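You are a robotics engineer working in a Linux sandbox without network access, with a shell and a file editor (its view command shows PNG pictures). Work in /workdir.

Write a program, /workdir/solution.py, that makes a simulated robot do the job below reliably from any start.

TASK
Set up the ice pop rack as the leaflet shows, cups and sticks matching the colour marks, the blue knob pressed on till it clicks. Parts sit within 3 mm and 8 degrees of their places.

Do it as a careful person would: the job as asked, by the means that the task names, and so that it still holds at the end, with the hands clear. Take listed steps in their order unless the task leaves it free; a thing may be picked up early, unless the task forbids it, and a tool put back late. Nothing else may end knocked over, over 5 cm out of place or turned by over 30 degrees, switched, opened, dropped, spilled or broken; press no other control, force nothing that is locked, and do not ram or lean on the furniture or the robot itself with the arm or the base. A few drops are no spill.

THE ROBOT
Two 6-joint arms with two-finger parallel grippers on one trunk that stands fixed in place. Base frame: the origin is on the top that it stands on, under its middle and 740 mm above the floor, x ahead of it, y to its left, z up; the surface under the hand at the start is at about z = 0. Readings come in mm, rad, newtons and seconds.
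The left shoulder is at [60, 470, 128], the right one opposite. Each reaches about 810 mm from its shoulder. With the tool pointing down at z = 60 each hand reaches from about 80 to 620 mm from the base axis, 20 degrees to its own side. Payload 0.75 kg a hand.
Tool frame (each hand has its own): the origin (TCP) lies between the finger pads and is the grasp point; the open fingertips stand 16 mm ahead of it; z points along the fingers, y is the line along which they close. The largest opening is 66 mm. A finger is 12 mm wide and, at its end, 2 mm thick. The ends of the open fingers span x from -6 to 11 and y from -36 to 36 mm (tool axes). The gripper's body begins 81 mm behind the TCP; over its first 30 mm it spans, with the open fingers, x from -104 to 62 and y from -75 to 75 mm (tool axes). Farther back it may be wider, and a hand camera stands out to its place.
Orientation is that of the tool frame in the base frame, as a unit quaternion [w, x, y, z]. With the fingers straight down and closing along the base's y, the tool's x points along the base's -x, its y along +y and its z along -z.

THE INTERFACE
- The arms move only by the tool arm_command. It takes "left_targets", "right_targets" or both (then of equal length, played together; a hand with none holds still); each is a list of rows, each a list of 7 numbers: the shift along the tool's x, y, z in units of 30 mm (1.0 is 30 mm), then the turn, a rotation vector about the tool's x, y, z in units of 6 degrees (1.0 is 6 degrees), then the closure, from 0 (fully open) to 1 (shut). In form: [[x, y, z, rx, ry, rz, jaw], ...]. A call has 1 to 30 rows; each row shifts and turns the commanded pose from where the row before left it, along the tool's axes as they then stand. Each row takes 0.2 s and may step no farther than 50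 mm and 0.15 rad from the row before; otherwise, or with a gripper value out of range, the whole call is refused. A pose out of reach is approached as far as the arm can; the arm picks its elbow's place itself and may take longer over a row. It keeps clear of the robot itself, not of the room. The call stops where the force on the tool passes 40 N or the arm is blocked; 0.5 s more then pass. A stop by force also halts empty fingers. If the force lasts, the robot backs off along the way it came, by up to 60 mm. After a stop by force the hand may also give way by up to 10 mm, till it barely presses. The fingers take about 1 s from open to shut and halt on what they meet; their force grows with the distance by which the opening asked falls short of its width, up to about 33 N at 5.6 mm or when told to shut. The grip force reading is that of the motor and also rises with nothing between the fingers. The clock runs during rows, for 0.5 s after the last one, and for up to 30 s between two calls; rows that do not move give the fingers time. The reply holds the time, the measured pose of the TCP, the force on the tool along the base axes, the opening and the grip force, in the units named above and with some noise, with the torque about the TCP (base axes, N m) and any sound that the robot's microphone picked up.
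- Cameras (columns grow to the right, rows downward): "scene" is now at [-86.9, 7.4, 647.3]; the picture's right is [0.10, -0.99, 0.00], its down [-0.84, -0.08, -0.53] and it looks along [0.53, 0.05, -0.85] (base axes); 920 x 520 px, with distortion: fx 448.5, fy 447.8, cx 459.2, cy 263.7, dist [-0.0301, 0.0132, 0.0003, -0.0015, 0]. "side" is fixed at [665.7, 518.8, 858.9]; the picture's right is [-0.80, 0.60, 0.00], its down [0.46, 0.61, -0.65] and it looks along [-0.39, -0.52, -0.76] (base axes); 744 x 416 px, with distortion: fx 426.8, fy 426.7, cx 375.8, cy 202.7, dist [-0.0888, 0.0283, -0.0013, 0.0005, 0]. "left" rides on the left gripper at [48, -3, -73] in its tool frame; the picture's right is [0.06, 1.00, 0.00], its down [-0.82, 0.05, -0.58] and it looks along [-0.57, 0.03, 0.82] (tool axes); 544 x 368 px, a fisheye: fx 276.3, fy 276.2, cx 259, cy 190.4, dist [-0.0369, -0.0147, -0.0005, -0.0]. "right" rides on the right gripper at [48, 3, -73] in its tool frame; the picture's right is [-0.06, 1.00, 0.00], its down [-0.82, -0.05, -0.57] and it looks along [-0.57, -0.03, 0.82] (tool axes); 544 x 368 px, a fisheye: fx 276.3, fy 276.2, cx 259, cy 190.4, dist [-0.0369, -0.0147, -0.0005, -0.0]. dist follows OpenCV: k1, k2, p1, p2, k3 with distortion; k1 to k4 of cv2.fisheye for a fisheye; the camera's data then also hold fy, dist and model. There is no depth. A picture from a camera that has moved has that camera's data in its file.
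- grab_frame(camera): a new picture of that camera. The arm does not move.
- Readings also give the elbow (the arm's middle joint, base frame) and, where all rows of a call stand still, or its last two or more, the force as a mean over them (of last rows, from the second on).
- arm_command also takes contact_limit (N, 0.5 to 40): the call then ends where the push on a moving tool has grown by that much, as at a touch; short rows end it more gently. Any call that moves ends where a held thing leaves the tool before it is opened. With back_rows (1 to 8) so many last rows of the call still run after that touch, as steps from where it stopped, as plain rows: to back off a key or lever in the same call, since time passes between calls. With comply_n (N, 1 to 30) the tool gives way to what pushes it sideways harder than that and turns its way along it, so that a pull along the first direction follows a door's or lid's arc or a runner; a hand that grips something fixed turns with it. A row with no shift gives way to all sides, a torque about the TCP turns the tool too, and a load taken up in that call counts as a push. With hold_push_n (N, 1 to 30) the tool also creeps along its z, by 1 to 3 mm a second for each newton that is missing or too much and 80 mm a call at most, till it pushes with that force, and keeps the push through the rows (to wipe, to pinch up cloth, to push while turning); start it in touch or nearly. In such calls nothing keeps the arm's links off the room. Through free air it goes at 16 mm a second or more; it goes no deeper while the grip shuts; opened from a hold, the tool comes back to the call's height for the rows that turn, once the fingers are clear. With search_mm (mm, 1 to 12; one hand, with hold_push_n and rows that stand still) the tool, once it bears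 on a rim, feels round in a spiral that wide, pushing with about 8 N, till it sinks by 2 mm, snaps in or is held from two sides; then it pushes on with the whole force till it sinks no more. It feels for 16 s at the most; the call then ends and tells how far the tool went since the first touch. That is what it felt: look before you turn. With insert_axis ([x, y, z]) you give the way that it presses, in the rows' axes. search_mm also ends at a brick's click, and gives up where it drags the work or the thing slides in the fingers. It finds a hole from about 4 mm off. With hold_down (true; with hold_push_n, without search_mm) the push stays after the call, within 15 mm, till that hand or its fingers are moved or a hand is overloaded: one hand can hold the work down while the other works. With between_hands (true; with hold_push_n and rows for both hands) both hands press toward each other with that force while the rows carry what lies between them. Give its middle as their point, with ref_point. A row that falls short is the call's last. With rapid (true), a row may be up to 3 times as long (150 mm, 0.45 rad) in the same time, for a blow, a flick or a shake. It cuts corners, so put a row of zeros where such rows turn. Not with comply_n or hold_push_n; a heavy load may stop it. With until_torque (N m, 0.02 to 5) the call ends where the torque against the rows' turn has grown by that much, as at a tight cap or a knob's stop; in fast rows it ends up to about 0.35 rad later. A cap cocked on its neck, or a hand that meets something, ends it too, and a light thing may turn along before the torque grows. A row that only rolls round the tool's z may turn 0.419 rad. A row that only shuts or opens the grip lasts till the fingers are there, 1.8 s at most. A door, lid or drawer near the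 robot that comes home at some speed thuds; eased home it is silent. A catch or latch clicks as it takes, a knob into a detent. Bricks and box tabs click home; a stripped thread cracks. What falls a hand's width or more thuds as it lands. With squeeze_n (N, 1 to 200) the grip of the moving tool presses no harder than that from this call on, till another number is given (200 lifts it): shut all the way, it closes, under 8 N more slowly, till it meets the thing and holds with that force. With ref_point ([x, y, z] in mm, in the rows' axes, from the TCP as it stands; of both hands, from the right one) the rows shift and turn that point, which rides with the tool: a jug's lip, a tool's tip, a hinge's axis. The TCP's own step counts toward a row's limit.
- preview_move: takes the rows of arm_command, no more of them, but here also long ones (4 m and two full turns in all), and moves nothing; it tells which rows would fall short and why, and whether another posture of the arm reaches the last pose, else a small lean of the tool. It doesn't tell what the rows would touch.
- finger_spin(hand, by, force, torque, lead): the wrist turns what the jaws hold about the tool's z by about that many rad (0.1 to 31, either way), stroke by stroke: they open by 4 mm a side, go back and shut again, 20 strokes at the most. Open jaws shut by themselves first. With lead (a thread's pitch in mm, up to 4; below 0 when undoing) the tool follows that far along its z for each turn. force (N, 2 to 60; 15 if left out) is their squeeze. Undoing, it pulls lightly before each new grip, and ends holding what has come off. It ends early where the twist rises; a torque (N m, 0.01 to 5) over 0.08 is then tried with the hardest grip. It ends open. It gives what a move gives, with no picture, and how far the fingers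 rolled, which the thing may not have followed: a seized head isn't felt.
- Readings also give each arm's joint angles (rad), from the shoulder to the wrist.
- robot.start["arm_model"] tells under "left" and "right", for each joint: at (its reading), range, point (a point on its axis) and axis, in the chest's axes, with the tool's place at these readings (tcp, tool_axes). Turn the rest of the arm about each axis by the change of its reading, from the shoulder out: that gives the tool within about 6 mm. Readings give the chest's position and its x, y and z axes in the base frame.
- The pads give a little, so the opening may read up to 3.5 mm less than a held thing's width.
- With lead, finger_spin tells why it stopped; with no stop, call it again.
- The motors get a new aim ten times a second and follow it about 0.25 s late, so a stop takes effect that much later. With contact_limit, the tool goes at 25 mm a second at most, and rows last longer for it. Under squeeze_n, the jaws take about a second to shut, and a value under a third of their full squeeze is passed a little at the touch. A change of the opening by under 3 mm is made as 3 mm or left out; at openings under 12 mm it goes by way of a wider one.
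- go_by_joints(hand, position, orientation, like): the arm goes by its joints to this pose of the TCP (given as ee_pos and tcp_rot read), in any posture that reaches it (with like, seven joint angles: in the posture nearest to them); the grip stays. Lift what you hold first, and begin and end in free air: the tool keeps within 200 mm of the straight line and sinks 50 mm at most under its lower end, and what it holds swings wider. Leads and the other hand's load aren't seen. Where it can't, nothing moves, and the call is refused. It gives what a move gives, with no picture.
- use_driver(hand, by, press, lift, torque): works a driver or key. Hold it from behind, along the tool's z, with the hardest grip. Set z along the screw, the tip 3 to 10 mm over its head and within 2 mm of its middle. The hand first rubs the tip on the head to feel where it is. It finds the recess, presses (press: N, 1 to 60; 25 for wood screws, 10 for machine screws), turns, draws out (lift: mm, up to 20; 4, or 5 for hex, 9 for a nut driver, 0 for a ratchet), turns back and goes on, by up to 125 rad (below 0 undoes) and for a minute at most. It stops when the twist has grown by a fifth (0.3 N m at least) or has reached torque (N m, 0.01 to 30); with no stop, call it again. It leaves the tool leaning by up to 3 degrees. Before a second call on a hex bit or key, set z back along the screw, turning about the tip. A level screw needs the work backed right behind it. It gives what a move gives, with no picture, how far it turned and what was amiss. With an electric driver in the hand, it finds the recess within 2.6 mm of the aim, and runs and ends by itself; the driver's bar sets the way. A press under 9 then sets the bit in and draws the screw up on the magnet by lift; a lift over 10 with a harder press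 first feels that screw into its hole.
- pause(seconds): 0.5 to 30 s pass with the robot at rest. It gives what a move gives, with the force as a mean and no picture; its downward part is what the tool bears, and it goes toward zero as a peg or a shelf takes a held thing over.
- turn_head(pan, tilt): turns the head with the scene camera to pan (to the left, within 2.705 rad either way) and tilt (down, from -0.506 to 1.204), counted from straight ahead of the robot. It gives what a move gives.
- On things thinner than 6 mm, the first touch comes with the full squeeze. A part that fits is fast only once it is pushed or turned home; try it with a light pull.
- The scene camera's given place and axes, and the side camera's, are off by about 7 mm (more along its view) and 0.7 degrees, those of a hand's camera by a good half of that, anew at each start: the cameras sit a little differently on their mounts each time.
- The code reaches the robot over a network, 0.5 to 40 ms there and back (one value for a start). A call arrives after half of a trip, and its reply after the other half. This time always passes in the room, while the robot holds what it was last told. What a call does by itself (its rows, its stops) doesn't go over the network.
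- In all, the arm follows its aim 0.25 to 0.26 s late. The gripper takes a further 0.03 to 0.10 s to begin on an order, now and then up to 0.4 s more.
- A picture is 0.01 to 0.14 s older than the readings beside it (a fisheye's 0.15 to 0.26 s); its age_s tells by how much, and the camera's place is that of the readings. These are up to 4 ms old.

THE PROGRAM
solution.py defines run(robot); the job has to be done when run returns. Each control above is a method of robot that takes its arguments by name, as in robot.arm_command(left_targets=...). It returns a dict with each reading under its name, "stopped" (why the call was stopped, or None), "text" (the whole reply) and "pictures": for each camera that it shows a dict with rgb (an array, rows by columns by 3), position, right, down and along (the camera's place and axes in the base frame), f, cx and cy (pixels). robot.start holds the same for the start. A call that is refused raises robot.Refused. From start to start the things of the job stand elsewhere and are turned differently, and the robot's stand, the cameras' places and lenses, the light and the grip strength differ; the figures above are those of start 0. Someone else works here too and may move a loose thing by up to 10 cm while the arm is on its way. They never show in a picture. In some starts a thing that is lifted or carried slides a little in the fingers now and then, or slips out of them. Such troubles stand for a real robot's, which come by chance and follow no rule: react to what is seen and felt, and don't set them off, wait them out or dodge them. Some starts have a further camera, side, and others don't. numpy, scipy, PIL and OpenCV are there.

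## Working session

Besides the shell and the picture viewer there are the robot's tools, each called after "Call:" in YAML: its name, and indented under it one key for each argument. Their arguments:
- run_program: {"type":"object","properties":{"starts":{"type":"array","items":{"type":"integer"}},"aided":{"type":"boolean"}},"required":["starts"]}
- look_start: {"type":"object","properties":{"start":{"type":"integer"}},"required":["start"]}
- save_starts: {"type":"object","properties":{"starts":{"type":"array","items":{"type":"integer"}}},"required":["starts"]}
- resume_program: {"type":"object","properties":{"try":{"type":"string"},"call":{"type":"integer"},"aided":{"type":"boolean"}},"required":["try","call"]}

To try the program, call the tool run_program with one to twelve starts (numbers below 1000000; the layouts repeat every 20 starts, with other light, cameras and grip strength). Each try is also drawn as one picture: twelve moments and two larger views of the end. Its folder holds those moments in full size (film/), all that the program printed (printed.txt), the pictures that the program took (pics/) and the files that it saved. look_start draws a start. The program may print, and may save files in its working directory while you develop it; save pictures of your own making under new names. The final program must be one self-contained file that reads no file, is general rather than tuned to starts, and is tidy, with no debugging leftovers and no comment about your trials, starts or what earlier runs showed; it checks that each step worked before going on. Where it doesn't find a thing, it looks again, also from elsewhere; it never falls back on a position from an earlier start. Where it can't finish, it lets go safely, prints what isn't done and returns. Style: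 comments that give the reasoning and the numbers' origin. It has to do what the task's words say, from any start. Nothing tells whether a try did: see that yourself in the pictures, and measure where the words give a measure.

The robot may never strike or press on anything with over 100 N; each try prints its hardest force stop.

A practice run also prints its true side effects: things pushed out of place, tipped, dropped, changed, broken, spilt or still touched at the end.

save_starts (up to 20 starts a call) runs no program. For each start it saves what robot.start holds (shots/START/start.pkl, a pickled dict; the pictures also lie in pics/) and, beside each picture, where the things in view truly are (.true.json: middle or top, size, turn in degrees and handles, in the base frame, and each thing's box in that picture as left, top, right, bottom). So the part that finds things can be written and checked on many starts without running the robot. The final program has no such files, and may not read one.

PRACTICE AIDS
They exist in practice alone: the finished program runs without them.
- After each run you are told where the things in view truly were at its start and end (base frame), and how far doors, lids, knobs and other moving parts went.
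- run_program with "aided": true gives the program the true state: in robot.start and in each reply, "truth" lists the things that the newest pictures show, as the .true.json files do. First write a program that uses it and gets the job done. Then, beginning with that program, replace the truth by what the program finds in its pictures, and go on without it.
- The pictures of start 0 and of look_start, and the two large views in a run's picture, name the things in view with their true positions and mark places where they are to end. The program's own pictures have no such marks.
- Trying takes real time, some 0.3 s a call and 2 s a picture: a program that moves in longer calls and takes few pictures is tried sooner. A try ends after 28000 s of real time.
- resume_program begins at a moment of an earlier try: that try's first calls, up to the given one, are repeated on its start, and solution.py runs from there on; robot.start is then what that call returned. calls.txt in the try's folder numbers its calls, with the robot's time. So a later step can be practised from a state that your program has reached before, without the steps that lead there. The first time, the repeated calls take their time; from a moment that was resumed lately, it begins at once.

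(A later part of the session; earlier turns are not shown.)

```bash
cd /workdir; cat src/50_world*
```

```text
# ---------------------------------------------------------------- what stands where

class Unfinished(Exception):
    """The job cannot be carried on."""


class Thing:
    def __init__(self, kind, colour, T=None):
        self.kind, self.colour = kind, colour
        self.T = T            # None while it is not known, or in a hand
        self.held = False
        self.home = None      # its seat, once it has been seen to sit there

    def __str__(self):
        return f"the {self.colour} {self.kind.name}" if self.colour in POP_COLOURS else f"the {self.kind.name}"

    @property
    def middle(self):
        return apply(self.T, self.kind.hull.middle)

    @property
    def body(self):
        return self.kind.hull, self.T


# A guess is `likely` if it is a socket's pose, or one in which the thing was last seen.
Guess = collections.namedtuple("Guess", "kind T rarity likely")


def is_near(view, kind, T, pixel):
    return norm(view.pixels(T[:3, 3]) - pixel) < (kind.hull.radius + 12) * view.scale(T[:3, 3])


class World:
    def __init__(self):
        self.rack, self.leaflet = Thing(RACK, "pale"), Thing(LEAFLET, "pale")
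        self.guide, self.battens, self.knob = Thing(GUIDE, "pale"), Thing(BATTENS, "wood"), Thing(KNOB, "blue")
        self.rests = [Thing(kind, "wood") for kind in 2 * (CUP_REST, STICK_REST)]
        self.pops = [Thing(kind, colour) for kind in (CUP, STICK) for colour in 2 * POP_COLOURS]
        self.loose = self.rests + [self.guide] + self.pops + [self.knob]
        self.marks = []       # the colour of the mark at each of SLOTS
        self.setbacks = []    # poses of the tool at which the present step has failed
        self.table = None     # the table's edges, as rows of outward normal and offset

    def known(self, but=()):
        return [t for t in [self.rack, self.leaflet, self.battens] + self.loose if t.T is not None and t not in but]

    def bodies(self, but=()):
        return [t.body for t in self.known(but)]

    def inside_table(self, points):
        """How far within the table's edges points lie."""
        return -(np.asarray(points)[..., :2] @ self.table[:, :2].T + self.table[:, 2]).max(-1)

    def is_indoors(self, tool):
        """Whether a hand is well over the table from fingertips to wrist; walls stand at two of its edges."""
        return (self.inside_table(apply(tool, [(0, 0, -80), (0, 0, -HAND)])) > (110, 45)).all()

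    def bad_luck(self, tool):
        """A cost that makes the next try come from another side, where glare or a bad angle spoilt the last."""
        return sum(2.5 * np.exp(-(far / 40) ** 2 - (turn / (20 * DEG)) ** 2) for far, turn in (gap(tool, T) for T in self.setbacks))

    def sockets(self, kind, but=()):
        """The holders and poses in which a part of this kind could be standing, and none is known to."""
        found = [(holder, holder.T @ pose((0, y, z))) for holder in self.known(but) if tilt(holder.T) < 10 * DEG
                 for part, y, z in SOCKETS.get(holder.kind, ()) if part is kind]
        return [(holder, T) for holder, T in found
                if not any(t.kind is kind and norm(t.T[:3, 3] - T[:3, 3]) < 15 for t in self.known(but))]

    # ---- the fixed things, from a picture of the whole table

    def find_table(self, view):
        mask = cv2.morphologyEx(view.table.astype(np.uint8), cv2.MORPH_OPEN, np.ones((9, 9), np.uint8))
        _, labels, stats, _ = cv2.connectedComponentsWithStats(mask)
        v, u = np.nonzero((labels > 0) & (stats[labels, 4] > 1500) & (np.indices(mask.shape) % 4 == 0).all(0))
        self.table = ConvexHull(view.on_level(np.c_[u, v], 0)[:, :2]).equations

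    def find_rack(self, view):
        """Look for a row of six colour marks, two of each colour, with grey between and around them."""
        pop = cv2.GaussianBlur(sum(view.paint(c) for c in POP_COLOURS), (0, 0), 1.5)
        marks = np.array([(-34.7, y, -7) for y in SLOTS])
        around = np.array([(-34.7, 0, -7), (-34.7, 135, -7), (-34.7, -135, -7), *(marks + (0, 0, -22))])
        places = np.array(list(itertools.product(range(120, 620, 5), range(-380, 380, 5), [DECK]))).reshape(100, -1, 3)
        tries = []
        for yaw in np.arange(-40, 41, 2.5) * DEG:
            on, off = ([sample(pop, view.pixels(places + p)) for p in ps @ rot_z(yaw).T] for ps in (marks, around))
            score = np.sum(on, 0) - np.sum(off, 0)
            tries.append((score.max(), pose(places.reshape(-1, 3)[score.argmax()], rot_z(yaw))))
        for _, T in sorted(tries, key=lambda t: -t[0])[:5]:
            found = fit(lambda d: [sight(view, RACK.shape, varied(T, d, (0, 0, 0)), view.covers)],
                        [10, 10, 8, 0.012, 0.012, 0.04], (6, 4, 3))
            T = varied(T, found.x, (0, 0, 0))
            shares = np.array([sample(view.paint(c), view.pixels(apply(T, marks))[None])[0] for c in POP_COLOURS])
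            colours = [POP_COLOURS[i] for i in shares.argmax(0)]
            if found.shares[0] > 0.5 and shares.max(0).min() > 0.3 and sorted(colours) == sorted(2 * POP_COLOURS):
                self.marks = colours
                self.rack.T = pose(view.on_level(view.pixels(T[:3, 3]), DECK)[0], rot_z(heading(T[:, 0])))
                return True
        return False

    def find_leaflet(self, view):
        """The leaflet is the big pale board behind the rack."""
        hidden = grown(view.silhouette(view.covers + [self.rack.body]), 2)
        pale = cv2.GaussianBlur(view.paint("pale"), (0, 0), 2)
        value = np.pad(((2 * pale - 1) * ~hidden).astype(np.float32)[1:-1, 1:-1], 1)
        face = np.array([(148 * h, y, 257 * h) for h in np.linspace(0.03, 0.97, 9) for y in np.linspace(-200, 200, 13)])
        places = np.array(list(itertools.product(range(60, 460, 10), range(-300, 300, 10), [-DECK])))
        places = apply(self.rack.T, places)[:, None]
        tries = []
        for yaw in np.arange(-30, 31, 5) * DEG:
            score = sample(value, view.pixels(places + face @ rot_z(yaw).T)).sum(1)
            tries.append((score.max(), pose(places[score.argmax(), 0], rot_z(yaw))))
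        fits = [(fit(lambda d: [sight(view, LEAFLET.shape, varied(T, d, (0, 0, 0)), view.covers, "pale")],
                     [20, 20, 2, 0.005, 0.01, 0.1], (16, 8, 4)), T) for _, T in sorted(tries, key=lambda t: -t[0])[:3]]
        found, T = max(fits, key=lambda f: f[0].shares[0])
        if found.shares[0] > 0.35:
            self.leaflet.T = varied(T, found.x, (0, 0, 0))
        return self.leaflet.T is not None

    # ---- the loose things, from any picture

    def free_pixels(self, view, colour, but=()):
        """Where a colour would be news: over the table, off the robot, and off the known things that have it.
        The floor's tiles are red too."""
        alike = [t.body for t in self.known(but) if t.colour == colour and t.kind is not BATTENS]
        alike += [(MARK.hull, self.rack.T @ pose((0, y, 0))) for y, c in zip(SLOTS, self.marks) if c == colour]
        taken = view.silhouette(alike)
        if self.guide.home and colour in POP_COLOURS:
            # The guide hides the cups and marks under it, and a stick may stand in front of them.
            hiding = ~grown(view.silhouette([self.guide.body]) == 0, 3)
            taken[hiding] = view.silhouette([b for b in alike if b[1][2, 3] > self.guide.T[2, 3]])[hiding]
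        over_table = cv2.resize((self.inside_table(view.ground) > 25).astype(np.uint8), (view.width, view.height))
        return (over_table > 0) & ~(grown(taken, 2) | view.robot)

    def covers(self, view, but=()):
        return view.covers + [(t.kind.shape if t.kind is GUIDE else t.kind.hull, t.T) for t in self.known(but)]

    def refine(self, view, kind, T, colour, but=(), loosely=False):
        """Fit a guessed pose to the edges. Unless `loosely`, the thing is held to that level and tilt."""
        if tilt(T) < 7 * DEG and not loosely:
            T = pose(T[:3, 3], rot_z(heading(T[:, 0])))
        middle, eye = apply(T, kind.hull.middle), view.T[:3, 3]
        sightline = unit(middle - eye)
        covers = [(s, C) for s, C in self.covers(view, but)
                  if norm(np.cross(apply(C, s.middle) - eye, sightline)) < s.radius + kind.hull.radius + 10]
        spread = [8, 8, 10, 0.25, 0.25, 0.25] if loosely else [8, 8, 2.5, 0.01, 0.01, 0.2]
        reach = int(np.clip(6 * view.scale(middle), 4, 12))
        found = fit(lambda d: [sight(view, kind.shape, varied(T, d, kind.hull.middle), covers, colour)],
                    spread, (reach, (reach + 3) // 2, 3))
        return varied(T, found.x, kind.hull.middle), found.shares[0]

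    def guesses(self, view, kind, pixel):
        """The ways in which a thing of this kind could be standing or lying so as to show at that pixel."""
        for _, T in self.sockets(kind):
            if is_near(view, kind, T, pixel):
                yield Guess(kind, T, 0, True)
        tops = [t for t in self.known() if tilt(t.T) < 10 * DEG and t.kind is not LEAFLET and len(kind.lies) > 1]
        grounds = [(0.0, None)] + [(t.T[2, 3], t) for t in tops] + [(14.0, None)] * (kind is GUIDE)
        for (R, rarity), (level, ground) in itertools.product(kind.lies, grounds):
            height = apply(kind.resting(R, (0, 0), level), kind.hull.middle)[2]
            xy = view.on_level(pixel, height)[0, :2]
            if ground and (np.abs(apply(inv(ground.T), [*xy, level])[:2]) > ground.kind.hull.half[:2] + 10).any():
                continue
            if self.inside_table(xy) > 0:
                span = 2 * np.pi / kind.spins if abs(R[2, 2]) > 0.999 else 2 * np.pi
                for yaw in np.arange(0, span - 0.01, (7.5 if kind.hull.radius > 100 else 15) * DEG if span > 1 else 1):
                    yield Guess(kind, kind.resting(rot_z(yaw) @ R, xy, level), rarity + bool(ground), False)

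    def explain(self, view, colour, kinds, free, pixel, hints):
        """The kind and pose that best explain the colour round a pixel, or None."""
        guesses = [g for kind in kinds for g in self.guesses(view, kind, pixel)]
        guesses += [g for g in hints if g.kind in kinds and is_near(view, g.kind, g.T, pixel)]
        if not guesses:
            return None
        radius = max(g.kind.hull.radius * view.scale(g.T[:3, 3]) for g in guesses[::7])
        patch = Patch(view, colour, free, pixel, 1.5 * radius + 4, self.covers(view))
        slid = []
        for g in guesses:
            gain, T = patch.slide(g.kind.hull, g.T, 8 * view.scale(g.T[:3, 3]) if g.likely else 0.7 * radius)
            slid.append((gain, g._replace(T=T)))
        shortlist, taken = [], collections.Counter()
        for _, g in sorted(slid, key=lambda s: -s[0]):
            group = g.kind, g.likely, round(g.T[2, 3]), round(g.T[2, 2], 2)
            taken[group] += 1
            if taken[group] <= 3 and (g.likely or clearance([(g.kind.hull, g.T)], self.bodies(), 0) > -9):
                shortlist.append(g)

        def best(some, count):
            return sorted(some, key=lambda g: -patch.match(g.kind.hull, g.T).gain * (1 - 0.04 * g.rarity))[:count]

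        # Sliding misleads where most of a part is sunk in a holder, so the likely guesses get a try as they are.
        results = []
        for g in best(shortlist, 5) + best([g for g in guesses if g.likely], 2):
            T, share = self.refine(view, g.kind, g.T, colour, loosely=view.fisheye and g.rarity > 1 or 0.8 < g.T[2, 2] < 0.99)
            results.append((patch.match(g.kind.hull, T), share, g._replace(T=T)))
        most = max((m.shown * m.quality for m, _, _ in results), default=0) + 1
        results = [(m.gain / most + 0.7 * share - 0.04 * g.rarity, g) for m, share, g in results
                   if m.quality > min(0.6, 1.2 - share) and m.shown > max(25, 0.2 * m.whole) and share > 0.25]
        return max(results, key=lambda r: r[0])[1] if results else None

    def search(self, view, colour, reach, hints):
        """Look for the missing things of one colour, no farther than `reach` from the camera."""
        tried = np.zeros((view.height, view.width), bool)
        for _ in range(16):
            missing = [t for t in self.loose if t.colour == colour and t.T is None and not t.held]
            if not missing:
                return
            free = self.free_pixels(view, colour)
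            news = ((view.paint(colour) > 0.5) & free & ~tried).astype(np.uint8)
            count, labels, stats, centres = cv2.connectedComponentsWithStats(cv2.erode(news, np.ones((2, 2), np.uint8)))
            spots = [i for i in range(1, count) if stats[i, 4] > 15 and self.may_hold_a_thing(view, centres[i], reach)]
            if not spots:
                return
            spot = max(spots, key=lambda i: stats[i, 4])
            found = self.explain(view, colour, {t.kind: t for t in missing}, free, centres[spot], hints)
            if found:
                next(t for t in missing if t.kind is found.kind).T = found.T
            else:
                tried |= grown(labels == spot, 2)

    def may_hold_a_thing(self, view, pixel, reach):
        """Whether a ray gets down to the parts' height over the table within reach, without meeting the leaflet first."""
        eye, back = view.T[:3, 3], inv(self.leaflet.T)
        points = eye + np.arange(40, min(reach, 1500), 20)[:, None] * view.rays(pixel)
        points = points[(points[:, 2] > 0) & (points[:, 2] < 110) & (self.inside_table(points) > 0)]
        return len(points) > 0 and not LEAFLET.hull.hides(apply(back, eye), apply(back, points)).all()

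    def recheck(self, view, thing):
        """Follow a known thing by up to a centimetre; forget it where the picture shows that it is gone.
        Gives whether it was seen."""
        hull, scale, pixel = thing.kind.hull, view.scale(thing.middle), view.pixels(thing.middle)
        if not view.shows(pixel) or apply(inv(view.T), thing.middle)[2] < 20:
            return False
        patch = Patch(view, thing.colour, self.free_pixels(view, thing.colour, [thing]), pixel,
                      (hull.radius + 14) * scale + 4, self.covers(view, [thing]))
        before = patch.match(hull, thing.T)
        if before.shown < max(25, 0.3 * before.whole):
            return False
        loosely = view.fisheye and 0.4 < thing.T[2, 2] < 0.995
        T, _ = max((self.refine(view, thing.kind, T, thing.colour, [thing], loosely)
                    for T in (thing.T, patch.slide(hull, thing.T, 10 * scale)[1])), key=lambda f: f[1])
        after = patch.match(hull, T)
        if max(before.quality, after.quality) < 0.55:
            thing.T = None
        elif after.quality > max(before.quality - 0.05, 0.55):
            thing.T = T
        return thing.T is not None

    def update(self, view, reach=np.inf, hints=()):
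        """Bring the loose things within `reach` of the camera up to date."""
        for colour in ("wood", "pale") + POP_COLOURS + ("blue",):
            for thing in self.loose:
                if (thing.colour == colour and thing.T is not None and not thing.home
                        and norm(thing.middle - view.T[:3, 3]) < reach):
                    self.recheck(view, thing)
            self.search(view, colour, reach, hints)
        guide = self.guide.T
        if guide is not None and abs(guide[2, 3] - 22) < 6 and tilt(guide) < 5 * DEG:
            self.battens.T = pose((*guide[:2, 3], 14), rot_z(heading(guide[:, 0])))

    def seek(self, view, thing):
        """Find a thing afresh from close by. Someone may have moved it, and from afar it may have been mistaken."""
        hint = Guess(thing.kind, thing.T, 0 if tilt(thing.T) < 7 * DEG else 1.5, True)
        thing.T = None
        self.update(view, 260, [hint])
```

```bash
cd /workdir; cat src/60_arm* src/70_plan*
```

```text
# ---------------------------------------------------------------- moving a soft arm

STIFFNESS = np.array([60, 200, 500, 40, 150, 10])   # of the joints in N m a radian, from pushes at several reaches


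class Slipped(Exception):
    """The part has left the fingers."""


def jacobian(hand, q, point):
    """Shift of a point of the tool and turn of the tool, in the base axes, for a radian at each joint."""
    T = tool_at(hand, q)
    return np.column_stack([miss(T, tool_at(hand, q + d), point) / 1e-5 for d in 1e-5 * np.eye(6)])


def miss(T, goal, point):
    return np.r_[apply(goal, point) - apply(T, point), Rotation.from_matrix(goal[:3, :3] @ T[:3, :3].T).as_rotvec()]


class Lag:
    """How far each joint's aim has to lead the joint, which friction and the arm's weight hold back.

    The lead is weights . (1, load, way, way * |load|), with way = +-1 as the joint turns. It differs from
    start to start, so a Kalman filter learns the weights; it begins with those of test moves, in mrad."""
    WEIGHTS = [(0, 0, 2, 0), (8, -22, 5, 12), (3, -8, 7, 0), (0, 0, 4, 0), (0, 0, 5, 0), (0, 0, 3.5, 0)]
    SPREADS = [(3, 1, 1, 1), (12, 25, 3, 4), (8, 20, 3, 3), (3, 20, 2, 3), (4, 30, 2, 5), (3, 1, 2, 1)]
    SCATTER = np.array([1.0, 1.5, 2.0, 3.0, 3.0, 3.0]) / 1000   # of where a joint comes to rest

    def __init__(self, hand):
        self.hand = hand
        self.weights = np.array(self.WEIGHTS) / 1000
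        self.spread = np.array([np.diag(np.square(s)) for s in np.array(self.SPREADS) / 1000])

    def terms(self, q, way):
        load = -jacobian(self.hand, q, (0, 0, -100))[2] / 500
        return np.c_[np.ones(6), load, way, way * np.abs(load)]

    def lead(self, q, way):
        return (self.weights * self.terms(q, way)).sum(1)

    def learn(self, q, way, lead):
        for j, terms in enumerate(self.terms(q, way)):
            if way[j]:
                self.spread[j] += np.diag([0.7, 0, 0.4, 0]) ** 2 * self.SCATTER[j] ** 2
                gain = self.spread[j] @ terms / (terms @ self.spread[j] @ terms + self.SCATTER[j] ** 2)
                self.weights[j] += gain * (lead[j] - self.weights[j] @ terms)
                self.spread[j] -= np.outer(gain, terms @ self.spread[j])


class Arm:
    """One arm. `angles` are as read, `q` and `tool` as they truly are, and `aim` is what the motors were told."""

    def __init__(self, robot, hand):
        self.robot, self.hand = robot, hand
        self.offsets, self.mount, self.lag = np.zeros(6), camera_mount(hand), Lag(hand)
        self.jaw = 0.0
        self.load = self.grip = None   # the thing in the fingers, and its pose in the tool's frame
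        self.width = 0.0               # the opening with which it was taken
        self.drift = np.zeros(3)       # how far off its place this hand's camera has lately seen the rack
        self.clicked = False
        self.read(robot.start)
        self.aim, self.adrift = self.angles, True

    def read(self, reply):
        self.reply = reply
        self.angles, self.opening = joints_read(self.hand, reply), reply[self.hand + "_width"]
        self.lift = reply[self.hand + "_contact_force"][2]
        self.clicked |= any(word in str(reply.get("heard")) for word in ("snap", "click"))

    @property
    def q(self):
        return self.angles + self.offsets

    @property
    def tool(self):
        return tool_at(self.hand, self.q)

    def bodies(self, q=None, opening=None):
        q = self.q if q is None else q
        own = arm_bodies(self.hand, q, self.opening if opening is None else opening)
        return own + ([(self.load.kind.hull, own[0][1] @ self.grip)] if self.load else [])

    def send(self, aims, **options):
        """Give the motors these aims, a row for each, or more where one would be too long.
        Gives whether the rows ran to their end."""
        chain = [self.aim]
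        for aim in aims:
            far, turn = gap(tool_at(self.hand, chain[-1]), tool_at(self.hand, aim))
            chain += list(np.linspace(chain[-1], aim, 2 + int(max(far / 45, turn / 0.135)))[1:])
        poses = [tool_at(self.hand, aim) for aim in chain]
        rows = [[*(as_nudge(inv(a) @ b) / np.repeat([30, 6 * DEG], 3)).tolist(), self.jaw] for a, b in zip(poses, poses[1:])]
        for first in range(0, len(rows), 30):
            self.read(self.robot.arm_command(**{self.hand + "_targets": rows[first:first + 30]}, **options))
            stopped = self.reply["stopped"]
            self.aim = chain[min(first + 30, len(rows))]
            if stopped:
                note("stop", stopped)  #D
                self.aim, self.adrift = self.angles, True
            if self.load and self.opening < self.width - 6:
                raise Slipped
            if stopped:
                return False
        return True

    def anchor(self):
        """Rows are steps from the last aim, which a stop leaves unsure; this gives the arm an outright one."""
        if self.adrift:
            T = tool_at(self.hand, self.aim)
            turn = np.roll(Rotation.from_matrix(T[:3, :3]).as_quat(), 1)
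            with contextlib.suppress(self.robot.Refused):
                self.read(self.robot.go_by_joints(hand=self.hand, position=T[:3, 3].tolist(), orientation=turn.tolist(),
                                                  like=list(self.reply[self.hand + "_joint angles"])))
                self.adrift = False

    def aim_for(self, q, way, held):
        """The aim that takes each joint to q going that way. One with no way keeps its aim, and its friction holds it."""
        return np.where(way != 0, q - self.offsets + self.lag.lead(q, way), held)

    def follow(self, path):
        """Take the joints through a list of true angles."""
        self.anchor()
        path = np.vstack([self.q, path])
        ways = np.sign(np.diff(path, axis=0)) * (np.abs(path - path[0]).max(0) > Lag.SCATTER / 3)
        aims = [self.aim]
        for q, way in zip(path, [ways[0], *ways]):
            aims.append(self.aim_for(q, way, aims[-1]))
        done = self.send(aims[1:] + aims[-1:])
        if done:
            self.lag.learn(self.q, ways[-1], self.aim - self.angles)
        return done

    def glide(self, T, stride=15.0):
        """Move the tool straight to T, by `stride` mm a row."""
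        far, turn = gap(self.tool, T)
        shares = np.linspace(0, 1, 2 + int(max(far / stride, turn / 0.06)))[1:]
        path = [joints_for(self.hand, between(self.tool, T, s)) for s in shares]
        return min(map(leeway, path)) > -0.04 and self.follow(path)

    def feel(self, T, stride, push=7.0):
        """Move the tool straight down to T, `stride` mm a call, till something holds it back. Gives whether it got there."""
        start, far = self.tool, gap(self.tool, T)[0]
        way = unit(T[:3, 3] - start[:3, 3])
        return self.grope(lambda s: joints_for(self.hand, shifted(between(start, T, min(s / far, 1)), max(s - far, 0) * way)),
                          way, far, stride, push)

    def dip(self, by):
        """Like feel, but by the shoulder alone. Friction keeps the other joints where they are, so the tool strays
        by half a mm, not by three; and its arc is nearly upright, since the work lies about as high as the shoulder."""
        start = self.q
        return self.grope(lambda s: swung(self.hand, start, -s), -UP, by, 4, 7)

    def grope(self, track, way, far, stride, push):
        """Follow track(mm) -> angles till the tool has gone `far` along `way`, or bears `push` N more.
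        The robot's own stop at a touch is of no use here: each joint that turns round changes the force read by
        up to 25 N. Only its upward part stays steady on the way down."""
        self.anchor()
        start, q, along, calm = self.tool[:3, 3], self.q, 0.0, np.inf
        while (got := (self.tool[:3, 3] - start) @ way) < far - 0.5:
            if along:
                calm = min(calm, max(self.lift, 4))
            note("feel", along, got, far, self.tool[:3, 3] - start, self.reply[self.hand + "_contact_force"])  #D
            if along > got + 9 or along and self.lift > calm + push:
                return False
            along += np.clip(far - got, 1, stride)
            goal = track(along)
            ways = np.sign(goal - q) * (np.abs(goal - q) > Lag.SCATTER / 5)
            if not self.send([self.aim_for(q + share * (goal - q), ways, self.aim) for share in (0.5, 1)]):
                return False
            q = np.where(ways != 0, goal, q)
        return True

    def trim(self, T, point, tolerance, tries=4):
        """Bring a point of the tool and the tool's turn to T, within tolerances along and about the base axes.
        Each joint that moves adds its own scatter, so only those move that are worth it."""
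        for _ in range(tries):
            error = miss(self.tool, T, point) / tolerance
            if np.abs(error).max() < 1:
                return True
            J = jacobian(self.hand, self.q, point) / np.array(tolerance)[:, None]
            options = []
            for used in itertools.product((0, 1), repeat=6):
                step = np.linalg.lstsq(J * used, error, rcond=None)[0] * used
                options.append((norm(J @ step - error) ** 2 + norm(J * used * Lag.SCATTER) ** 2 / 2, step))
            step = min(options, key=lambda o: o[0])[1]
            if not step.any() or leeway(self.q + step) < -0.04 or not self.follow([self.q + step]):
                break
        return np.abs(miss(self.tool, T, point) / tolerance).max() < 1

    def press(self, limit):
        """Push straight down till something clicks or the force read passes `limit`, and ease off again.
        Each joint is a spring of its own, so an aim that is merely lower would push outward nearly as hard as down.
        Instead each joint's aim is moved by what its share of the load bends it."""
        aim, bend = self.aim, -jacobian(self.hand, self.q, PAD)[2] / 1000 / STIFFNESS
        for force in range(8, 70, 4):
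            if self.clicked or self.lift > limit:
                break
            if not self.send([aim + force * bend]):
                return
            note("press", force, self.tool[:3, 3], self.reply[self.hand + "_contact_force"], self.reply[self.hand + "_torque"], (self.aim - self.angles) * 1000)  #D
        self.send([aim])

    def set_jaws(self, opening):
        self.jaw = float(1 - min(opening, WIDEST) / WIDEST)
        self.send([self.aim])


# ---------------------------------------------------------------- choosing grasps and ways

# `tool` is the tool's pose in the part's frame. `lean` turns it about the line along which the fingers close,
# from straight above the part; where it is positive the hand camera is underneath.
Grasp = collections.namedtuple("Grasp", "tool width opening lean cost")


def grasps(kind, holds):
    """Each hold is (closing axis, width, z of the faces' middle, how far the tips pass that, cost)."""
    found = []
    for (axis, width, z, depth, cost), lean in itertools.product(holds, range(-170, 181, 10)):
        closing = np.eye(3)[axis]
        R = np.column_stack([np.cross(closing, -UP), closing, -UP]) @ rot_y(-lean * DEG)
        tool = pose(z * UP + depth * R[:, 2] - R @ PAD, R)
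        if clearance([(PALM, tool)], [(kind.hull, np.eye(4))]) > 0:
            found.append(Grasp(tool, width, min(width + 14, WIDEST), lean * DEG, cost))
    return found


# The tips stop short of a flange's or a handle's lower edge, since that comes to lie on the rack.
GRASPS = {CUP: grasps(CUP, [(0, 52, -5.5, 3, 0), (1, 32, -5.5, 3, 0.8), (0, 39, -52, 2, 2), (1, 19, -52, 2, 2)]),
          STICK: grasps(STICK, [(0, 24, -14, 6, 0), (1, 12, -12, 4, 1.5), (0, 24, -14, 0, 1)]),
          KNOB: grasps(KNOB, [(0, 26, -5.7, 3.5, 0), (0, 17, -19, 2, 2)]),
          GUIDE: grasps(GUIDE, [(0, 56, -4, 2.5, 0)])}
STANDOFF = 55.0   # from here the hand camera sees a part whole, between the open fingers
PARKED = np.array([0.0, -0.57, 2.09, 0.0, 1.62, 0.0])   # folded over its foot, out of the scene camera's way

# One carry: the poses of the tool as it takes the part, and of the part as it is let go.
Carry = collections.namedtuple("Carry", "arm grasp tool place end cost")


def backed_off(tool, by):
    return tool @ pose((0, 0, -by))


def awkwardness(hand, tool, rise):
    """What it costs to work at a pose, coming along the fingers or from `rise` above; infinite out of reach.
    Near a straight elbow half a mm takes 20 mrad at the joints, and the arm gets jerky."""
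    lean = np.arccos(np.clip(-tool[2, 2], -1, 1))
    if lean > 65 * DEG or abs(tool[2, 1]) > 0.6:
        return np.inf
    q = joints_for(hand, tool)
    room, elbow = leeway(q), q[2]
    for other in (backed_off(tool, STANDOFF), shifted(tool, rise * UP)):
        there = joints_for(hand, other)
        room, elbow = min(room, leeway(there)), min(elbow, there[2])
        if room < 0.06 or np.abs(there - q).max() > 1.2:
            return np.inf
    return ((lean / (40 * DEG)) ** 4 + 2 * max(0.3 - room, 0) + 12 * max(0.9 - elbow, 0) ** 2
            + 0.1 * abs(q[5]) + 0.2 * abs(q[3]))


def lowest(bodies):
    return min(apply(T, shape.corners)[:, 2].min() for shape, T in bodies)


class Place:
    """A pose in which a part stands or could be put down, and what each grasp costs there."""

    def __init__(self, world, thing, T, holder=None, penalty=0.0):
        self.world, self.kind, self.T, self.holder, self.penalty = world, thing.kind, T, holder, penalty
        self.others = world.bodies([thing]) + [(STAND, np.eye(4))]
        # `rise` takes the part's foot 12 mm over all that lies beside it.
        foot = apply(T, thing.kind.hull.probes)
        near = [apply(B, b.probes) for b, B in world.bodies([thing, world.leaflet])]
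        near = np.vstack(near)
        near = near[(near[:, :2] > foot[:, :2].min(0) - 8).all(1) & (near[:, :2] < foot[:, :2].max(0) + 8).all(1)]
        self.rise = max(near[:, 2].max(initial=0) + 12 - foot[:, 2].min(), 30)
        self.reached, self.cleared = {}, {}

    def reachable(self, arm):
        """{index of a grasp: [(cost, the part's pose)]} by reach and lean alone."""
        if arm not in self.reached:
            self.reached[arm] = found = {}
            for (i, grasp), T in itertools.product(enumerate(GRASPS[self.kind]), self.kind.alike(self.T)):
                tool = T @ grasp.tool
                cost = awkwardness(arm.hand, tool, self.rise)
                if cost < np.inf and self.world.is_indoors(tool):
                    if self.holder and self.kind is STICK:
                        # The handle hides the blade's tip from a camera above it.
                        cost += np.interp(grasp.lean / DEG, (-20, -10, 10, 35, 45), (6, 2, 0, 0, 4))
                    found.setdefault(i, []).append((cost + self.world.bad_luck(tool), T))
        return self.reached[arm]

    def cost(self, arm, i):
        """(cost, the part's pose) of grasp i with clearances counted in; the cost is infinite where it collides."""
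        if (arm, i) not in self.cleared:
            grasp, best = GRASPS[self.kind][i], (np.inf, None)
            for cost, T in sorted(self.reachable(arm).get(i, ()), key=lambda c: c[0]):
                if cost < best[0]:
                    room = room_for(arm, T @ grasp.tool, grasp.opening, self.others)
                    best = min(best, (cost + 0.25 * max(7 - room, 0) if room > 0.5 else np.inf, T), key=lambda c: c[0])
            self.cleared[arm, i] = best
        return self.cleared[arm, i]


def room_for(arm, tool, opening, others):
    """The least clearance of the open hand at a pose and on its way there."""
    room = 7.0
    for back in (0, 20, STANDOFF):
        bodies = arm_bodies(arm.hand, joints_for(arm.hand, backed_off(tool, back)), opening)[:3]
        room = min(room, 3 * lowest(bodies), clearance(bodies, others, 7))
        if room < 0:
            break
    return room


def best_carry(arms, start, end):
    """The cheapest way to take a part from one place to another in one grip, or None."""
    if not arms:
        return None
    options = []
    for arm in arms:
        here, there = start.reachable(arm), end.reachable(arm)
        options += [(GRASPS[start.kind][i].cost + min(c for c, _ in here[i]) + min(c for c, _ in there[i]), arm, i)
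                    for i in here if i in there]
    best = None
    for bound, arm, i in sorted(options, key=lambda o: o[0]):
        if best and bound >= best.cost:
            break
        grasp, (take, T) = GRASPS[start.kind][i], start.cost(arm, i)
        if take < np.inf:
            put, at = end.cost(arm, i)
            if put < np.inf and (not best or grasp.cost + take + put < best.cost):
                best = Carry(arm, grasp, T @ grasp.tool, end, at, grasp.cost + take + put)
    return best


def free_spots(world, thing, count=5):
    """Places on the table that are well clear of everything, both arms' reach counting for most."""
    grid = np.array(list(itertools.product(range(90, 520, 20), range(-400, 401, 20), [40.0])))
    room = np.minimum(world.inside_table(grid) - 60, STAND.distance(grid) - 30)
    for shape, T in world.bodies([thing]):
        corners = apply(T, shape.corners)[:, :2]
        edges = ConvexHull(corners).equations
        room = np.minimum(room, (grid[:, :2] @ edges[:, :2].T + edges[:, 2]).max(1))
    reach = np.max([norm(grid - shoulder(hand), axis=1) for hand in SIDES], 0)
    score = np.where(room > thing.kind.hull.half[:2].max() + 22, np.minimum(room, 90) - 0.5 * np.maximum(reach - 540, 0), -np.inf)
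    spots = []
    while len(spots) < count and score.max() > -np.inf:
        spots.append(grid[score.argmax(), :2])
        score[norm(grid[:, :2] - spots[-1], axis=1) < 70] = -np.inf
    return spots


def stopovers(world, thing, lying):
    """Places where a part can be put down to be taken anew: standing ones, or lying ones too."""
    kind, places = thing.kind, []
    if kind is STICK:
        # A stick stands only in a slot, and one in a slot of its own colour would be a step out of turn.
        for holder, T in world.sockets(STICK, [thing]):
            y = apply(inv(world.rack.T), T[:3, 3])[1]
            if holder is not world.guide or world.marks[np.abs(np.array(SLOTS) - y).argmin()] != thing.colour:
                places.append(Place(world, thing, T, holder, 1.5))
    for R, rarity in kind.lies if lying else kind.lies[:1]:
        upright = R[2, 2] > 0.999
        if upright or lying and abs(R[2, 2]) < 0.35:
            span = 2 * np.pi / kind.spins if upright else 2 * np.pi
            for xy, yaw in itertools.product(free_spots(world, thing), np.arange(0, span - 0.01, 30 * DEG)):
                places.append(Place(world, thing, kind.resting(rot_z(yaw) @ R, xy), None, 1 + rarity))
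    return places


def best_route(world, arms, thing, goal):
    """The carries that take a part to the goal at least cost, by way of up to two stopovers; or None."""
    def total(route):
        return sum(c.cost + c.place.penalty + 2 for c in route)

    start = Place(world, thing, thing.T)
    direct = best_carry(arms, start, goal)
    routes = [[direct]] if direct else []
    for lying in (False, True):
        if routes and min(map(total, routes)) < (12 if lying else 5.5):
            break
        places = stopovers(world, thing, lying)
        lasts = {p: best_carry(arms, p, goal) for p in places if p.T[2, 2] > 0.999}
        lasts = sorted(((c.cost, p, c) for p, c in lasts.items() if c), key=lambda l: l[0])
        routes += [[first, last] for _, p, last in lasts[:16] if (first := best_carry(arms, start, p))]
        if lying and not routes:
            firsts = sorted((c for p in places if (c := best_carry(arms, start, p))), key=lambda c: c.cost)
            routes += [[first, second, last] for first in firsts[:12] for _, p, last in lasts[:10]
                       if (second := best_carry(arms, first.place, p))]
    return min(routes, key=total, default=None)


def raised(hand, q, by):
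    """The angles that lift the tool straight up as far as the arm can, and by the shoulder alone for the rest."""
    tool = tool_at(hand, q)
    for lift in range(by, 0, -20):
        there = joints_for(hand, shifted(tool, lift * UP))
        if leeway(there) > 0 and np.abs(there - q).max() < 1:
            q, by = there, by - lift
            break
    return swung(hand, q, by)


def way_between(arm, goal, opening, others):
    """Joint angles, a row apart, that take the arm to the goal clear of everything; or None."""
    def state(q):
        bodies = arm.bodies(q, opening)
        bodies = bodies[:3] + bodies[5:]   # the upper arm never comes near anything
        return bodies[0][1][:3, 3], clearance(bodies, others, 25), lowest(bodies)

    def is_clear(q, margin, height):
        # Near its ends the way may be as tight and as low as they are.
        at, room, low = state(q)
        return (room > min(margin, *(r + 0.006 * margin * norm(at - p) for p, r, _ in ends)) - 3
                and low > min(height, *(z + 0.7 * norm((at - p)[:2]) for p, _, z in ends)) - 8)

    def rows(a, b):
        far, turn = gap(tool_at(arm.hand, a), tool_at(arm.hand, b))
        count = 1 + int(max(far / 32, turn / 0.11, np.abs(b - a).max() / 0.11))
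        return list(np.linspace(a, b, count + 1)[1:])

    start = arm.q
    ends = state(start), state(goal)
    folded = np.r_[(start[0] + goal[0]) / 2, PARKED[1:5], (start[5] + goal[5]) / 2]
    vias = [], [folded], [raised(arm.hand, folded, 100)]
    heights = sorted(itertools.product((0, 50, 100, 170), repeat=2), key=sum)
    # A good way keeps 25 mm off what is known, and 110 mm up, over any part that someone may have moved.
    for (margin, height), via, (up, down) in itertools.product(((25, 110), (12, 40)), vias, heights):
        corners = ([start] + [raised(arm.hand, start, up)] * (up > 0) + via
                   + [raised(arm.hand, goal, down)] * (down > 0) + [goal])
        path = [q for a, b in zip(corners, corners[1:]) for q in rows(a, b)]
        if all(is_clear(q, margin, height) for q in path[2::3] + path[::3] + path[1::3]):
            # The last row is cut up so that the arm eases in.
            before = ([start] + path)[-2]
            return path[:-1] + [before + share * (goal - before) for share in (0.6, 0.9, 1)]
    return None
```

```bash
cd /workdir; sed -n 1,290p src/80_job.py
```

```text
# ---------------------------------------------------------------- the job

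Seat = collections.namedtuple("Seat", "kind colour y z")   # where a part's top ends up, in the rack's frame


def tool_pose(at, camera_side, lean):
    """The tool pointing down with its camera toward a heading, and leaning that way."""
    return pose(at, rot_z(camera_side) @ rot_x(np.pi) @ rot_y(-lean))


class Job:
    def __init__(self, robot):
        self.robot, self.world = robot, World()
        self.arms = [Arm(robot, hand) for hand in SIDES]
        self.head_error = np.eye(4)
        self.handled, self.trail = None, None   # the part last gone for, and where it last was

    # ---- looking and getting about

    def look(self, arm=None):
        """A picture from an arm's camera, or from the head's."""
        camera = arm.hand if arm else "scene"
        covers = [(STAND, np.eye(4))] + [b for other in self.arms if other is not arm for b in other.bodies()]
        if arm:
            covers.append((fingers(round(arm.opening), 1.0), arm.tool))
        view = View(self.robot.grab_frame(camera=camera)["pictures"][camera], covers)
        view.T = arm.tool @ arm.mount if arm else view.T @ self.head_error
        return view

    def obstacles(self, arm):
        return self.world.bodies() + [(STAND, np.eye(4))] + [b for other in self.arms if other is not arm for b in other.bodies()]

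    def travel(self, arm, goal, opening=None):
        """Take an arm to these joint angles, with the other one parked. Gives whether it got there."""
        if goal is not PARKED:
            for other in self.arms:
                if other is not arm:
                    self.park(other)
        for _ in range(3):
            path = way_between(arm, goal, max(opening or 0, arm.opening), self.obstacles(arm))
            if path is None:
                note("no way")  #D
                return False
            if opening is not None:
                arm.jaw = 1 - opening / WIDEST
            if arm.follow(path):
                return True
        return False

    def park(self, arm):
        if np.abs(arm.q - PARKED).max() > 0.15 and not self.travel(arm, PARKED):
            raise Unfinished(f"the {arm.hand} arm finds no free way back")

    def can_stand(self, arm, tool, room):
        q = joints_for(arm.hand, tool)
        bodies = arm_bodies(arm.hand, q, WIDEST)[:3]
        return (leeway(q) > 0.1 and lowest(bodies) > 110 and self.world.is_indoors(tool)
                and clearance(bodies, self.obstacles(arm), room) >= room)

    # ---- getting to know the table and the robot

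    def find_fixtures(self):
        """Find the rack and the leaflet, turning the head where they don't show."""
        world = self.world
        for head in (None, (0.0, 1.0), (0.4, 0.95), (-0.4, 0.95), (0.0, 0.75)):
            if head:
                self.robot.turn_head(pan=head[0], tilt=head[1])
            view = self.look()
            world.find_table(view)
            if world.find_rack(view) and world.find_leaflet(view):
                return view
        raise Unfinished("the rack or its leaflet is not to be seen")

    def calibrate(self, scene):
        """The readings are off by some degrees in each joint, and each camera sits a little off its mount.
        The fingers show how a hand's camera sits, and the rack, seen from three sides by each, shows the rest."""
        world, sightings = self.world, []
        guess = np.r_[world.rack.T[:2, 3], heading(world.rack.T[:, 0])]

        def errors(x):
            rack = pose((x[0], x[1], DECK), rot_z(x[2]))
            found = [miss(tool_at(arm.hand, angles + x[3:].reshape(2, 6)[self.arms.index(arm)]) @ arm.mount,
                          rack @ inv(seen), (0, 0, 100)) / np.repeat([0.8, 0.005], 3) for arm, angles, seen in sightings]
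            return np.r_[(x[:3] - guess) / (12, 12, 0.015), x[3:] / np.tile(np.repeat([0.012, 0.04], 3), 2), *found]

        for arm in self.arms:
            side, shots = SIDES[arm.hand], []
            for at, camera_side, lean, opening in (((0, 150, 125), 90, 10, 66), ((-90, 90, 125), 170, 5, 50),
                                                   ((0, 70, 120), 90, 35, 34)):
                tool = world.rack.T @ tool_pose(np.multiply(at, (1, side, 1)), side * camera_side * DEG, lean * DEG)
                inward = unit((shoulder(arm.hand) - tool[:3, 3]) * (1, 1, 0))
                tool = next((T for by in range(0, 240, 20) if self.can_stand(arm, T := shifted(tool, by * inward), 30)), None)
                if tool is not None and self.travel(arm, joints_for(arm.hand, tool), opening):
                    shots.append((self.look(arm), arm.angles, arm.opening))
            nominal = arm.mount
            found = search_and_fit(lambda d: [Sight(view, blade, inv(nominal @ nudge(d)) @ pose((0, s * opening / 2, 0)), [], "dark")
                                              for view, _, opening in shots for s, blade in FINGER_BLADES.items()],
                                   [2.2, 2.2, 4, 0.004, 0.004, 0.004])
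            arm.mount = nominal @ nudge(found.x)
            note("mount", arm.hand, found.x * [1, 1, 1, 57, 57, 57], np.array(found.shares))  #D
            for view, angles, opening in shots:
                tool = tool_at(arm.hand, angles + arm.offsets)
                view.T = tool @ arm.mount
                covers = [(fingers(round(opening), 1.0), tool)]
                known = any(a is arm for a, _, _ in sightings)
                found = search_and_fit(lambda d: [sight(view, RACK.shape, world.rack.T, covers, camera=view.T @ nudge(d))],
                                       np.repeat([4, 0.015] if known else [9, 0.04], 3), 4000, 6)
                note("rack", found.x * [1, 1, 1, 57, 57, 57], found.shares[0])  #D
                show("cal", [sight(view, RACK.shape, world.rack.T, covers, camera=view.T @ nudge(found.x))])  #D
                if found.shares[0] > 0.55:
                    sightings.append((arm, angles, inv(view.T @ nudge(found.x)) @ world.rack.T))
                    x = least_squares(errors, np.r_[guess, np.zeros(12)], loss="soft_l1", f_scale=2).x
                    world.rack.T = pose((x[0], x[1], DECK), rot_z(x[2]))
                    self.arms[0].offsets, self.arms[1].offsets = x[3:].reshape(2, 6)
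            if not any(a is arm for a, _, _ in sightings):
                raise Unfinished(f"the {arm.hand} hand's camera doesn't make out the rack")
        note("offsets", x[:2], x[2:] / DEG, "\n", errors(x)[15:].reshape(-1, 6))  #D
        found = search_and_fit(lambda d: [sight(scene, RACK.shape, world.rack.T, scene.covers, camera=scene.T @ nudge(d))],
                               [5, 5, 9, 0.008, 0.008, 0.008])
        self.head_error = nudge(found.x)
        note("head", found.x * [1, 1, 1, 57, 57, 57], found.shares)  #D
        scene = View(scene.picture, scene.covers)
        scene.T = scene.T @ self.head_error
        world.find_table(scene)
        world.find_leaflet(scene)
        return scene

    def survey(self):
        for arm in self.arms:
            self.park(arm)
        view = self.look()
        self.world.update(view)
        show_world("survey", self.world, view)  #D
        return view

    def unseen(self, view, points):
        """Which points a picture doesn't show."""
        own = apply(inv(view.T), points)
        hidden = ~view.shows(view.lens(own), 15) | (own[:, 2] < 20) | (norm(own, axis=1) > (380 if view.fisheye else np.inf))
        for shape, T in view.covers + self.world.bodies():
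            back = inv(T)
            hidden[~hidden] = shape.hides(apply(back, view.T[:3, 3]), apply(back, points[~hidden]))
        return hidden

    def hunt(self, wanted):
        """Look for missing things with the head, then with the hands: where one was lost, and where the head can't see."""
        world, view = self.world, self.survey()
        if all(t.T is not None for t in wanted):
            return
        grid = np.array(list(itertools.product(range(-40, 720, 22), range(-700, 701, 22), [8.0])))
        grid = grid[(world.inside_table(grid) > 30) & (STAND.distance(grid) > 10)]
        for shape, T in world.bodies():
            grid = grid[shape.distance(apply(inv(T), grid)) > 6]
        behind, aside = apply(inv(world.leaflet.T), grid)[:, :2].T
        grid = grid[behind < np.where(np.abs(aside) < 210, 0, 150)]
        worth = 0.05 + self.unseen(view, grid)
        if self.handled in wanted:
            worth *= 1 + 8 * np.exp(-(norm(grid[:, :2] - self.trail[:2], axis=1) / 150) ** 2)
        lens, rng = self.look(self.arms[0]), np.random.default_rng(len(grid))
        for _ in range(14):
            options = []
            for target in rng.choice(grid, 150, p=worth / worth.sum()):
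                arm = self.arms[rng.integers(2)]
                tool = tool_pose((0, 0, 0), rng.uniform(-np.pi, np.pi), rng.uniform(-35, 25) * DEG)
                # The clearest part of a hand's picture lies 15 degrees off the fingers' way, beside their tips.
                sightline = tool[:3, :3] @ (-0.26, 0, 0.97)
                tool[:3, 3] = target - rng.uniform(220, 280) * sightline - tool[:3, :3] @ arm.mount[:3, 3]
                if self.can_stand(arm, tool, 25):
                    lens.T, lens.covers = tool @ arm.mount, [(fingers(WIDEST), tool)]
                    options.append((worth @ self.unseen(lens, grid), arm, tool))
            _, arm, tool = min(options, key=lambda o: o[0], default=(0, None, None))
            if arm and self.travel(arm, joints_for(arm.hand, tool), WIDEST):
                view = self.look(arm)
                world.update(view, 400)
                show_world("hunt", world, view)  #D
                if all(t.T is not None for t in wanted):
                    return
                worth[~self.unseen(view, grid)] *= 0.15

    # ---- taking and putting

    def take(self, thing, carry):
        """Look at a part from close by, and lift it. Gives False, with empty hands, where it is not as planned."""
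        world, arm, grasp = self.world, carry.arm, carry.grasp
        planned = carry.tool @ inv(grasp.tool)
        view = self.look(arm)
        world.seek(view, thing)
        show_world("hover", world, view, thing)  #D
        for back, slack in ((22, 20), (0, 6)):
            if thing.T is None:
                break
            T = thing.kind.nearest(thing.T, planned)
            tool, (far, turn) = T @ grasp.tool, gap(T, planned)
            note("seen off by", as_nudge(inv(planned) @ T) * [1, 1, 1, 57, 57, 57])  #D
            if far > slack or turn > 20 * DEG or room_for(arm, tool, grasp.opening, world.bodies([thing])) < -1:
                break
            planned = T
            if back:
                arm.glide(backed_off(tool, back))
                view = self.look(arm)
                world.recheck(view, thing)
                show_world("near", world, view, thing)  #D
                continue
            arm.trim(backed_off(tool, 20), PAD, (1.5, 1.5, 4, 0.03, 0.03, 0.03))
            arm.feel(tool, 7)
            note("at grasp", miss(arm.tool, tool, PAD) * [1, 1, 1, 57, 57, 57])  #D
            if norm(miss(arm.tool, tool, PAD)[:3]) < 5 and arm.trim(tool, PAD, (2.5, 2.5, 1.5, 0.05, 0.05, 0.05)):
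                arm.set_jaws(0)
                note("width", arm.opening, miss(arm.tool, tool, PAD) * [1, 1, 1, 57, 57, 57])  #D
                # The pads give, so the opening reads about 1.2 mm less than the width.
                if abs(arm.opening + 1.2 - grasp.width) < 3:
                    # Shutting centres the part between the fingers and squares it to them.
                    d = as_nudge(inv(arm.tool) @ tool) * (1, 0, 1, 0, 1, 0)
                    rise = Place(world, thing, T).rise
                    arm.load, arm.grip, arm.width = thing, nudge(d) @ inv(grasp.tool), arm.opening
                    thing.T, thing.held, thing.home = None, True, None
                    arm.glide(shifted(arm.tool, (rise + 4) * UP), 10)
                    return True
                arm.set_jaws(grasp.opening)
        if gap(arm.tool, backed_off(carry.tool, STANDOFF))[0] > 15:
            arm.glide(backed_off(arm.tool, 40))
        return False

    def see_grip(self, arm, view):
        """Measure how the part sits in the fingers; it may have slid or swung."""
        thing, about = arm.load, apply(inv(arm.grip), PAD)
        covers = view.covers[-1:] + [(t.kind.shape, t.T) for t in (self.world.rack, self.world.guide) if t.T is not None]

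        def sights(d):
            return [sight(view, thing.kind.shape, arm.tool @ varied(arm.grip, d, about), covers, thing.colour)]

        # The knob is too short and round to show a small swing.
        near = fit(sights, [2.5, 1, 2.5, 0.025, 0.004 if thing.kind is KNOB else 0.03, 0.025], (10, 5, 3))
        wide = search_and_fit(sights, [5, 1, 6, 0.025, 0.25, 0.025], 1500, 2)
        found = wide if wide.shares[0] > near.shares[0] + 0.1 else near
        note("grip", found.x * [1, 1, 1, 57, 57, 57], near.shares[0], wide.shares[0])  #D
        if found.shares[0] > 0.3:
            arm.grip = varied(arm.grip, found.x, about)
        view.covers.append((thing.kind.hull, arm.tool @ arm.grip))

    def see_holder(self, arm, view, holder, seat):
        """Where a hand's picture puts a seat of the rack or the guide, or None. What is left of the arm's error
        cancels that way, since the held part is measured in the same picture."""
        shape = GUIDE_HOLES if holder.kind is GUIDE else holder.kind.shape
        covers, about = self.world.covers(view, [holder]), apply(inv(holder.T), seat[:3, 3])
        T = shifted(holder.T, arm.drift)
        found = fit(lambda d: [sight(view, shape, varied(T, d, about), covers)], [2.5, 2.5, 1.5, 0.012, 0.012, 0.012], (8, 4, 3))
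        note("holder", (found.x + np.r_[arm.drift, 0, 0, 0]) * [1, 1, 1, 57, 57, 57], found.shares[0], np.diag(found.spread)[:3] ** 0.5)  #D
        self.last = sight(view, shape, varied(T, found.x, about), covers)  #D
        if found.shares[0] < 0.35 or np.diag(found.spread)[:2].max() > 1:
            return None
        seen = varied(shifted(seat, arm.drift), found.x, (0, 0, 0))
        arm.drift = arm.drift + 0.3 * found.x[:3]
        return seen

    def insert(self, arm, place, nominal):
        """Line the held part up over its seat by sight, and feel it down. Gives whether it went in."""
        kind = arm.load.kind
        entry, foot = ENTRIES[kind], -2 * kind.hull.half[2] * UP
        seat = shifted(nominal, arm.drift)

        def look_again():
            nonlocal seat
            view = self.look(arm)
            self.see_grip(arm, view)
            seen = self.see_holder(arm, view, place.holder, nominal)
            show("aim", [self.last, sight(view, arm.load.kind.shape, arm.tool @ arm.grip, view.covers[-2:-1], arm.load.colour)])  #D
            seat = seat if seen is None else seen

        def tool_for(z):
            return seat @ pose((*aside, z)) @ inv(arm.grip)

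        def hover():
            """Where the shoulder's arc through the mouth of the seat begins; from 10 mm up the foot doesn't hide it."""
            return tool_at(arm.hand, swung(arm.hand, joints_for(arm.hand, tool_for(entry.height - 2)), 12))

        def height():
            return (apply(inv(seat) @ arm.tool @ arm.grip, foot) - foot)[2]

        def astray():
            note("error", miss(arm.tool, hover(), apply(arm.grip, foot)) * [1, 1, 1, 57, 57, 57])  #D
            return np.abs(miss(arm.tool, hover(), apply(arm.grip, foot)) / entry.tolerance).max()

        # The guide hides the whole rack under it, so the rack is looked at past its side.
        over = arm.tool
        if kind is GUIDE:
            arm.glide(shifted(over, -50 * nominal[:3, 0]))
        look_again()
        if kind is GUIDE:
            arm.glide(over)
```

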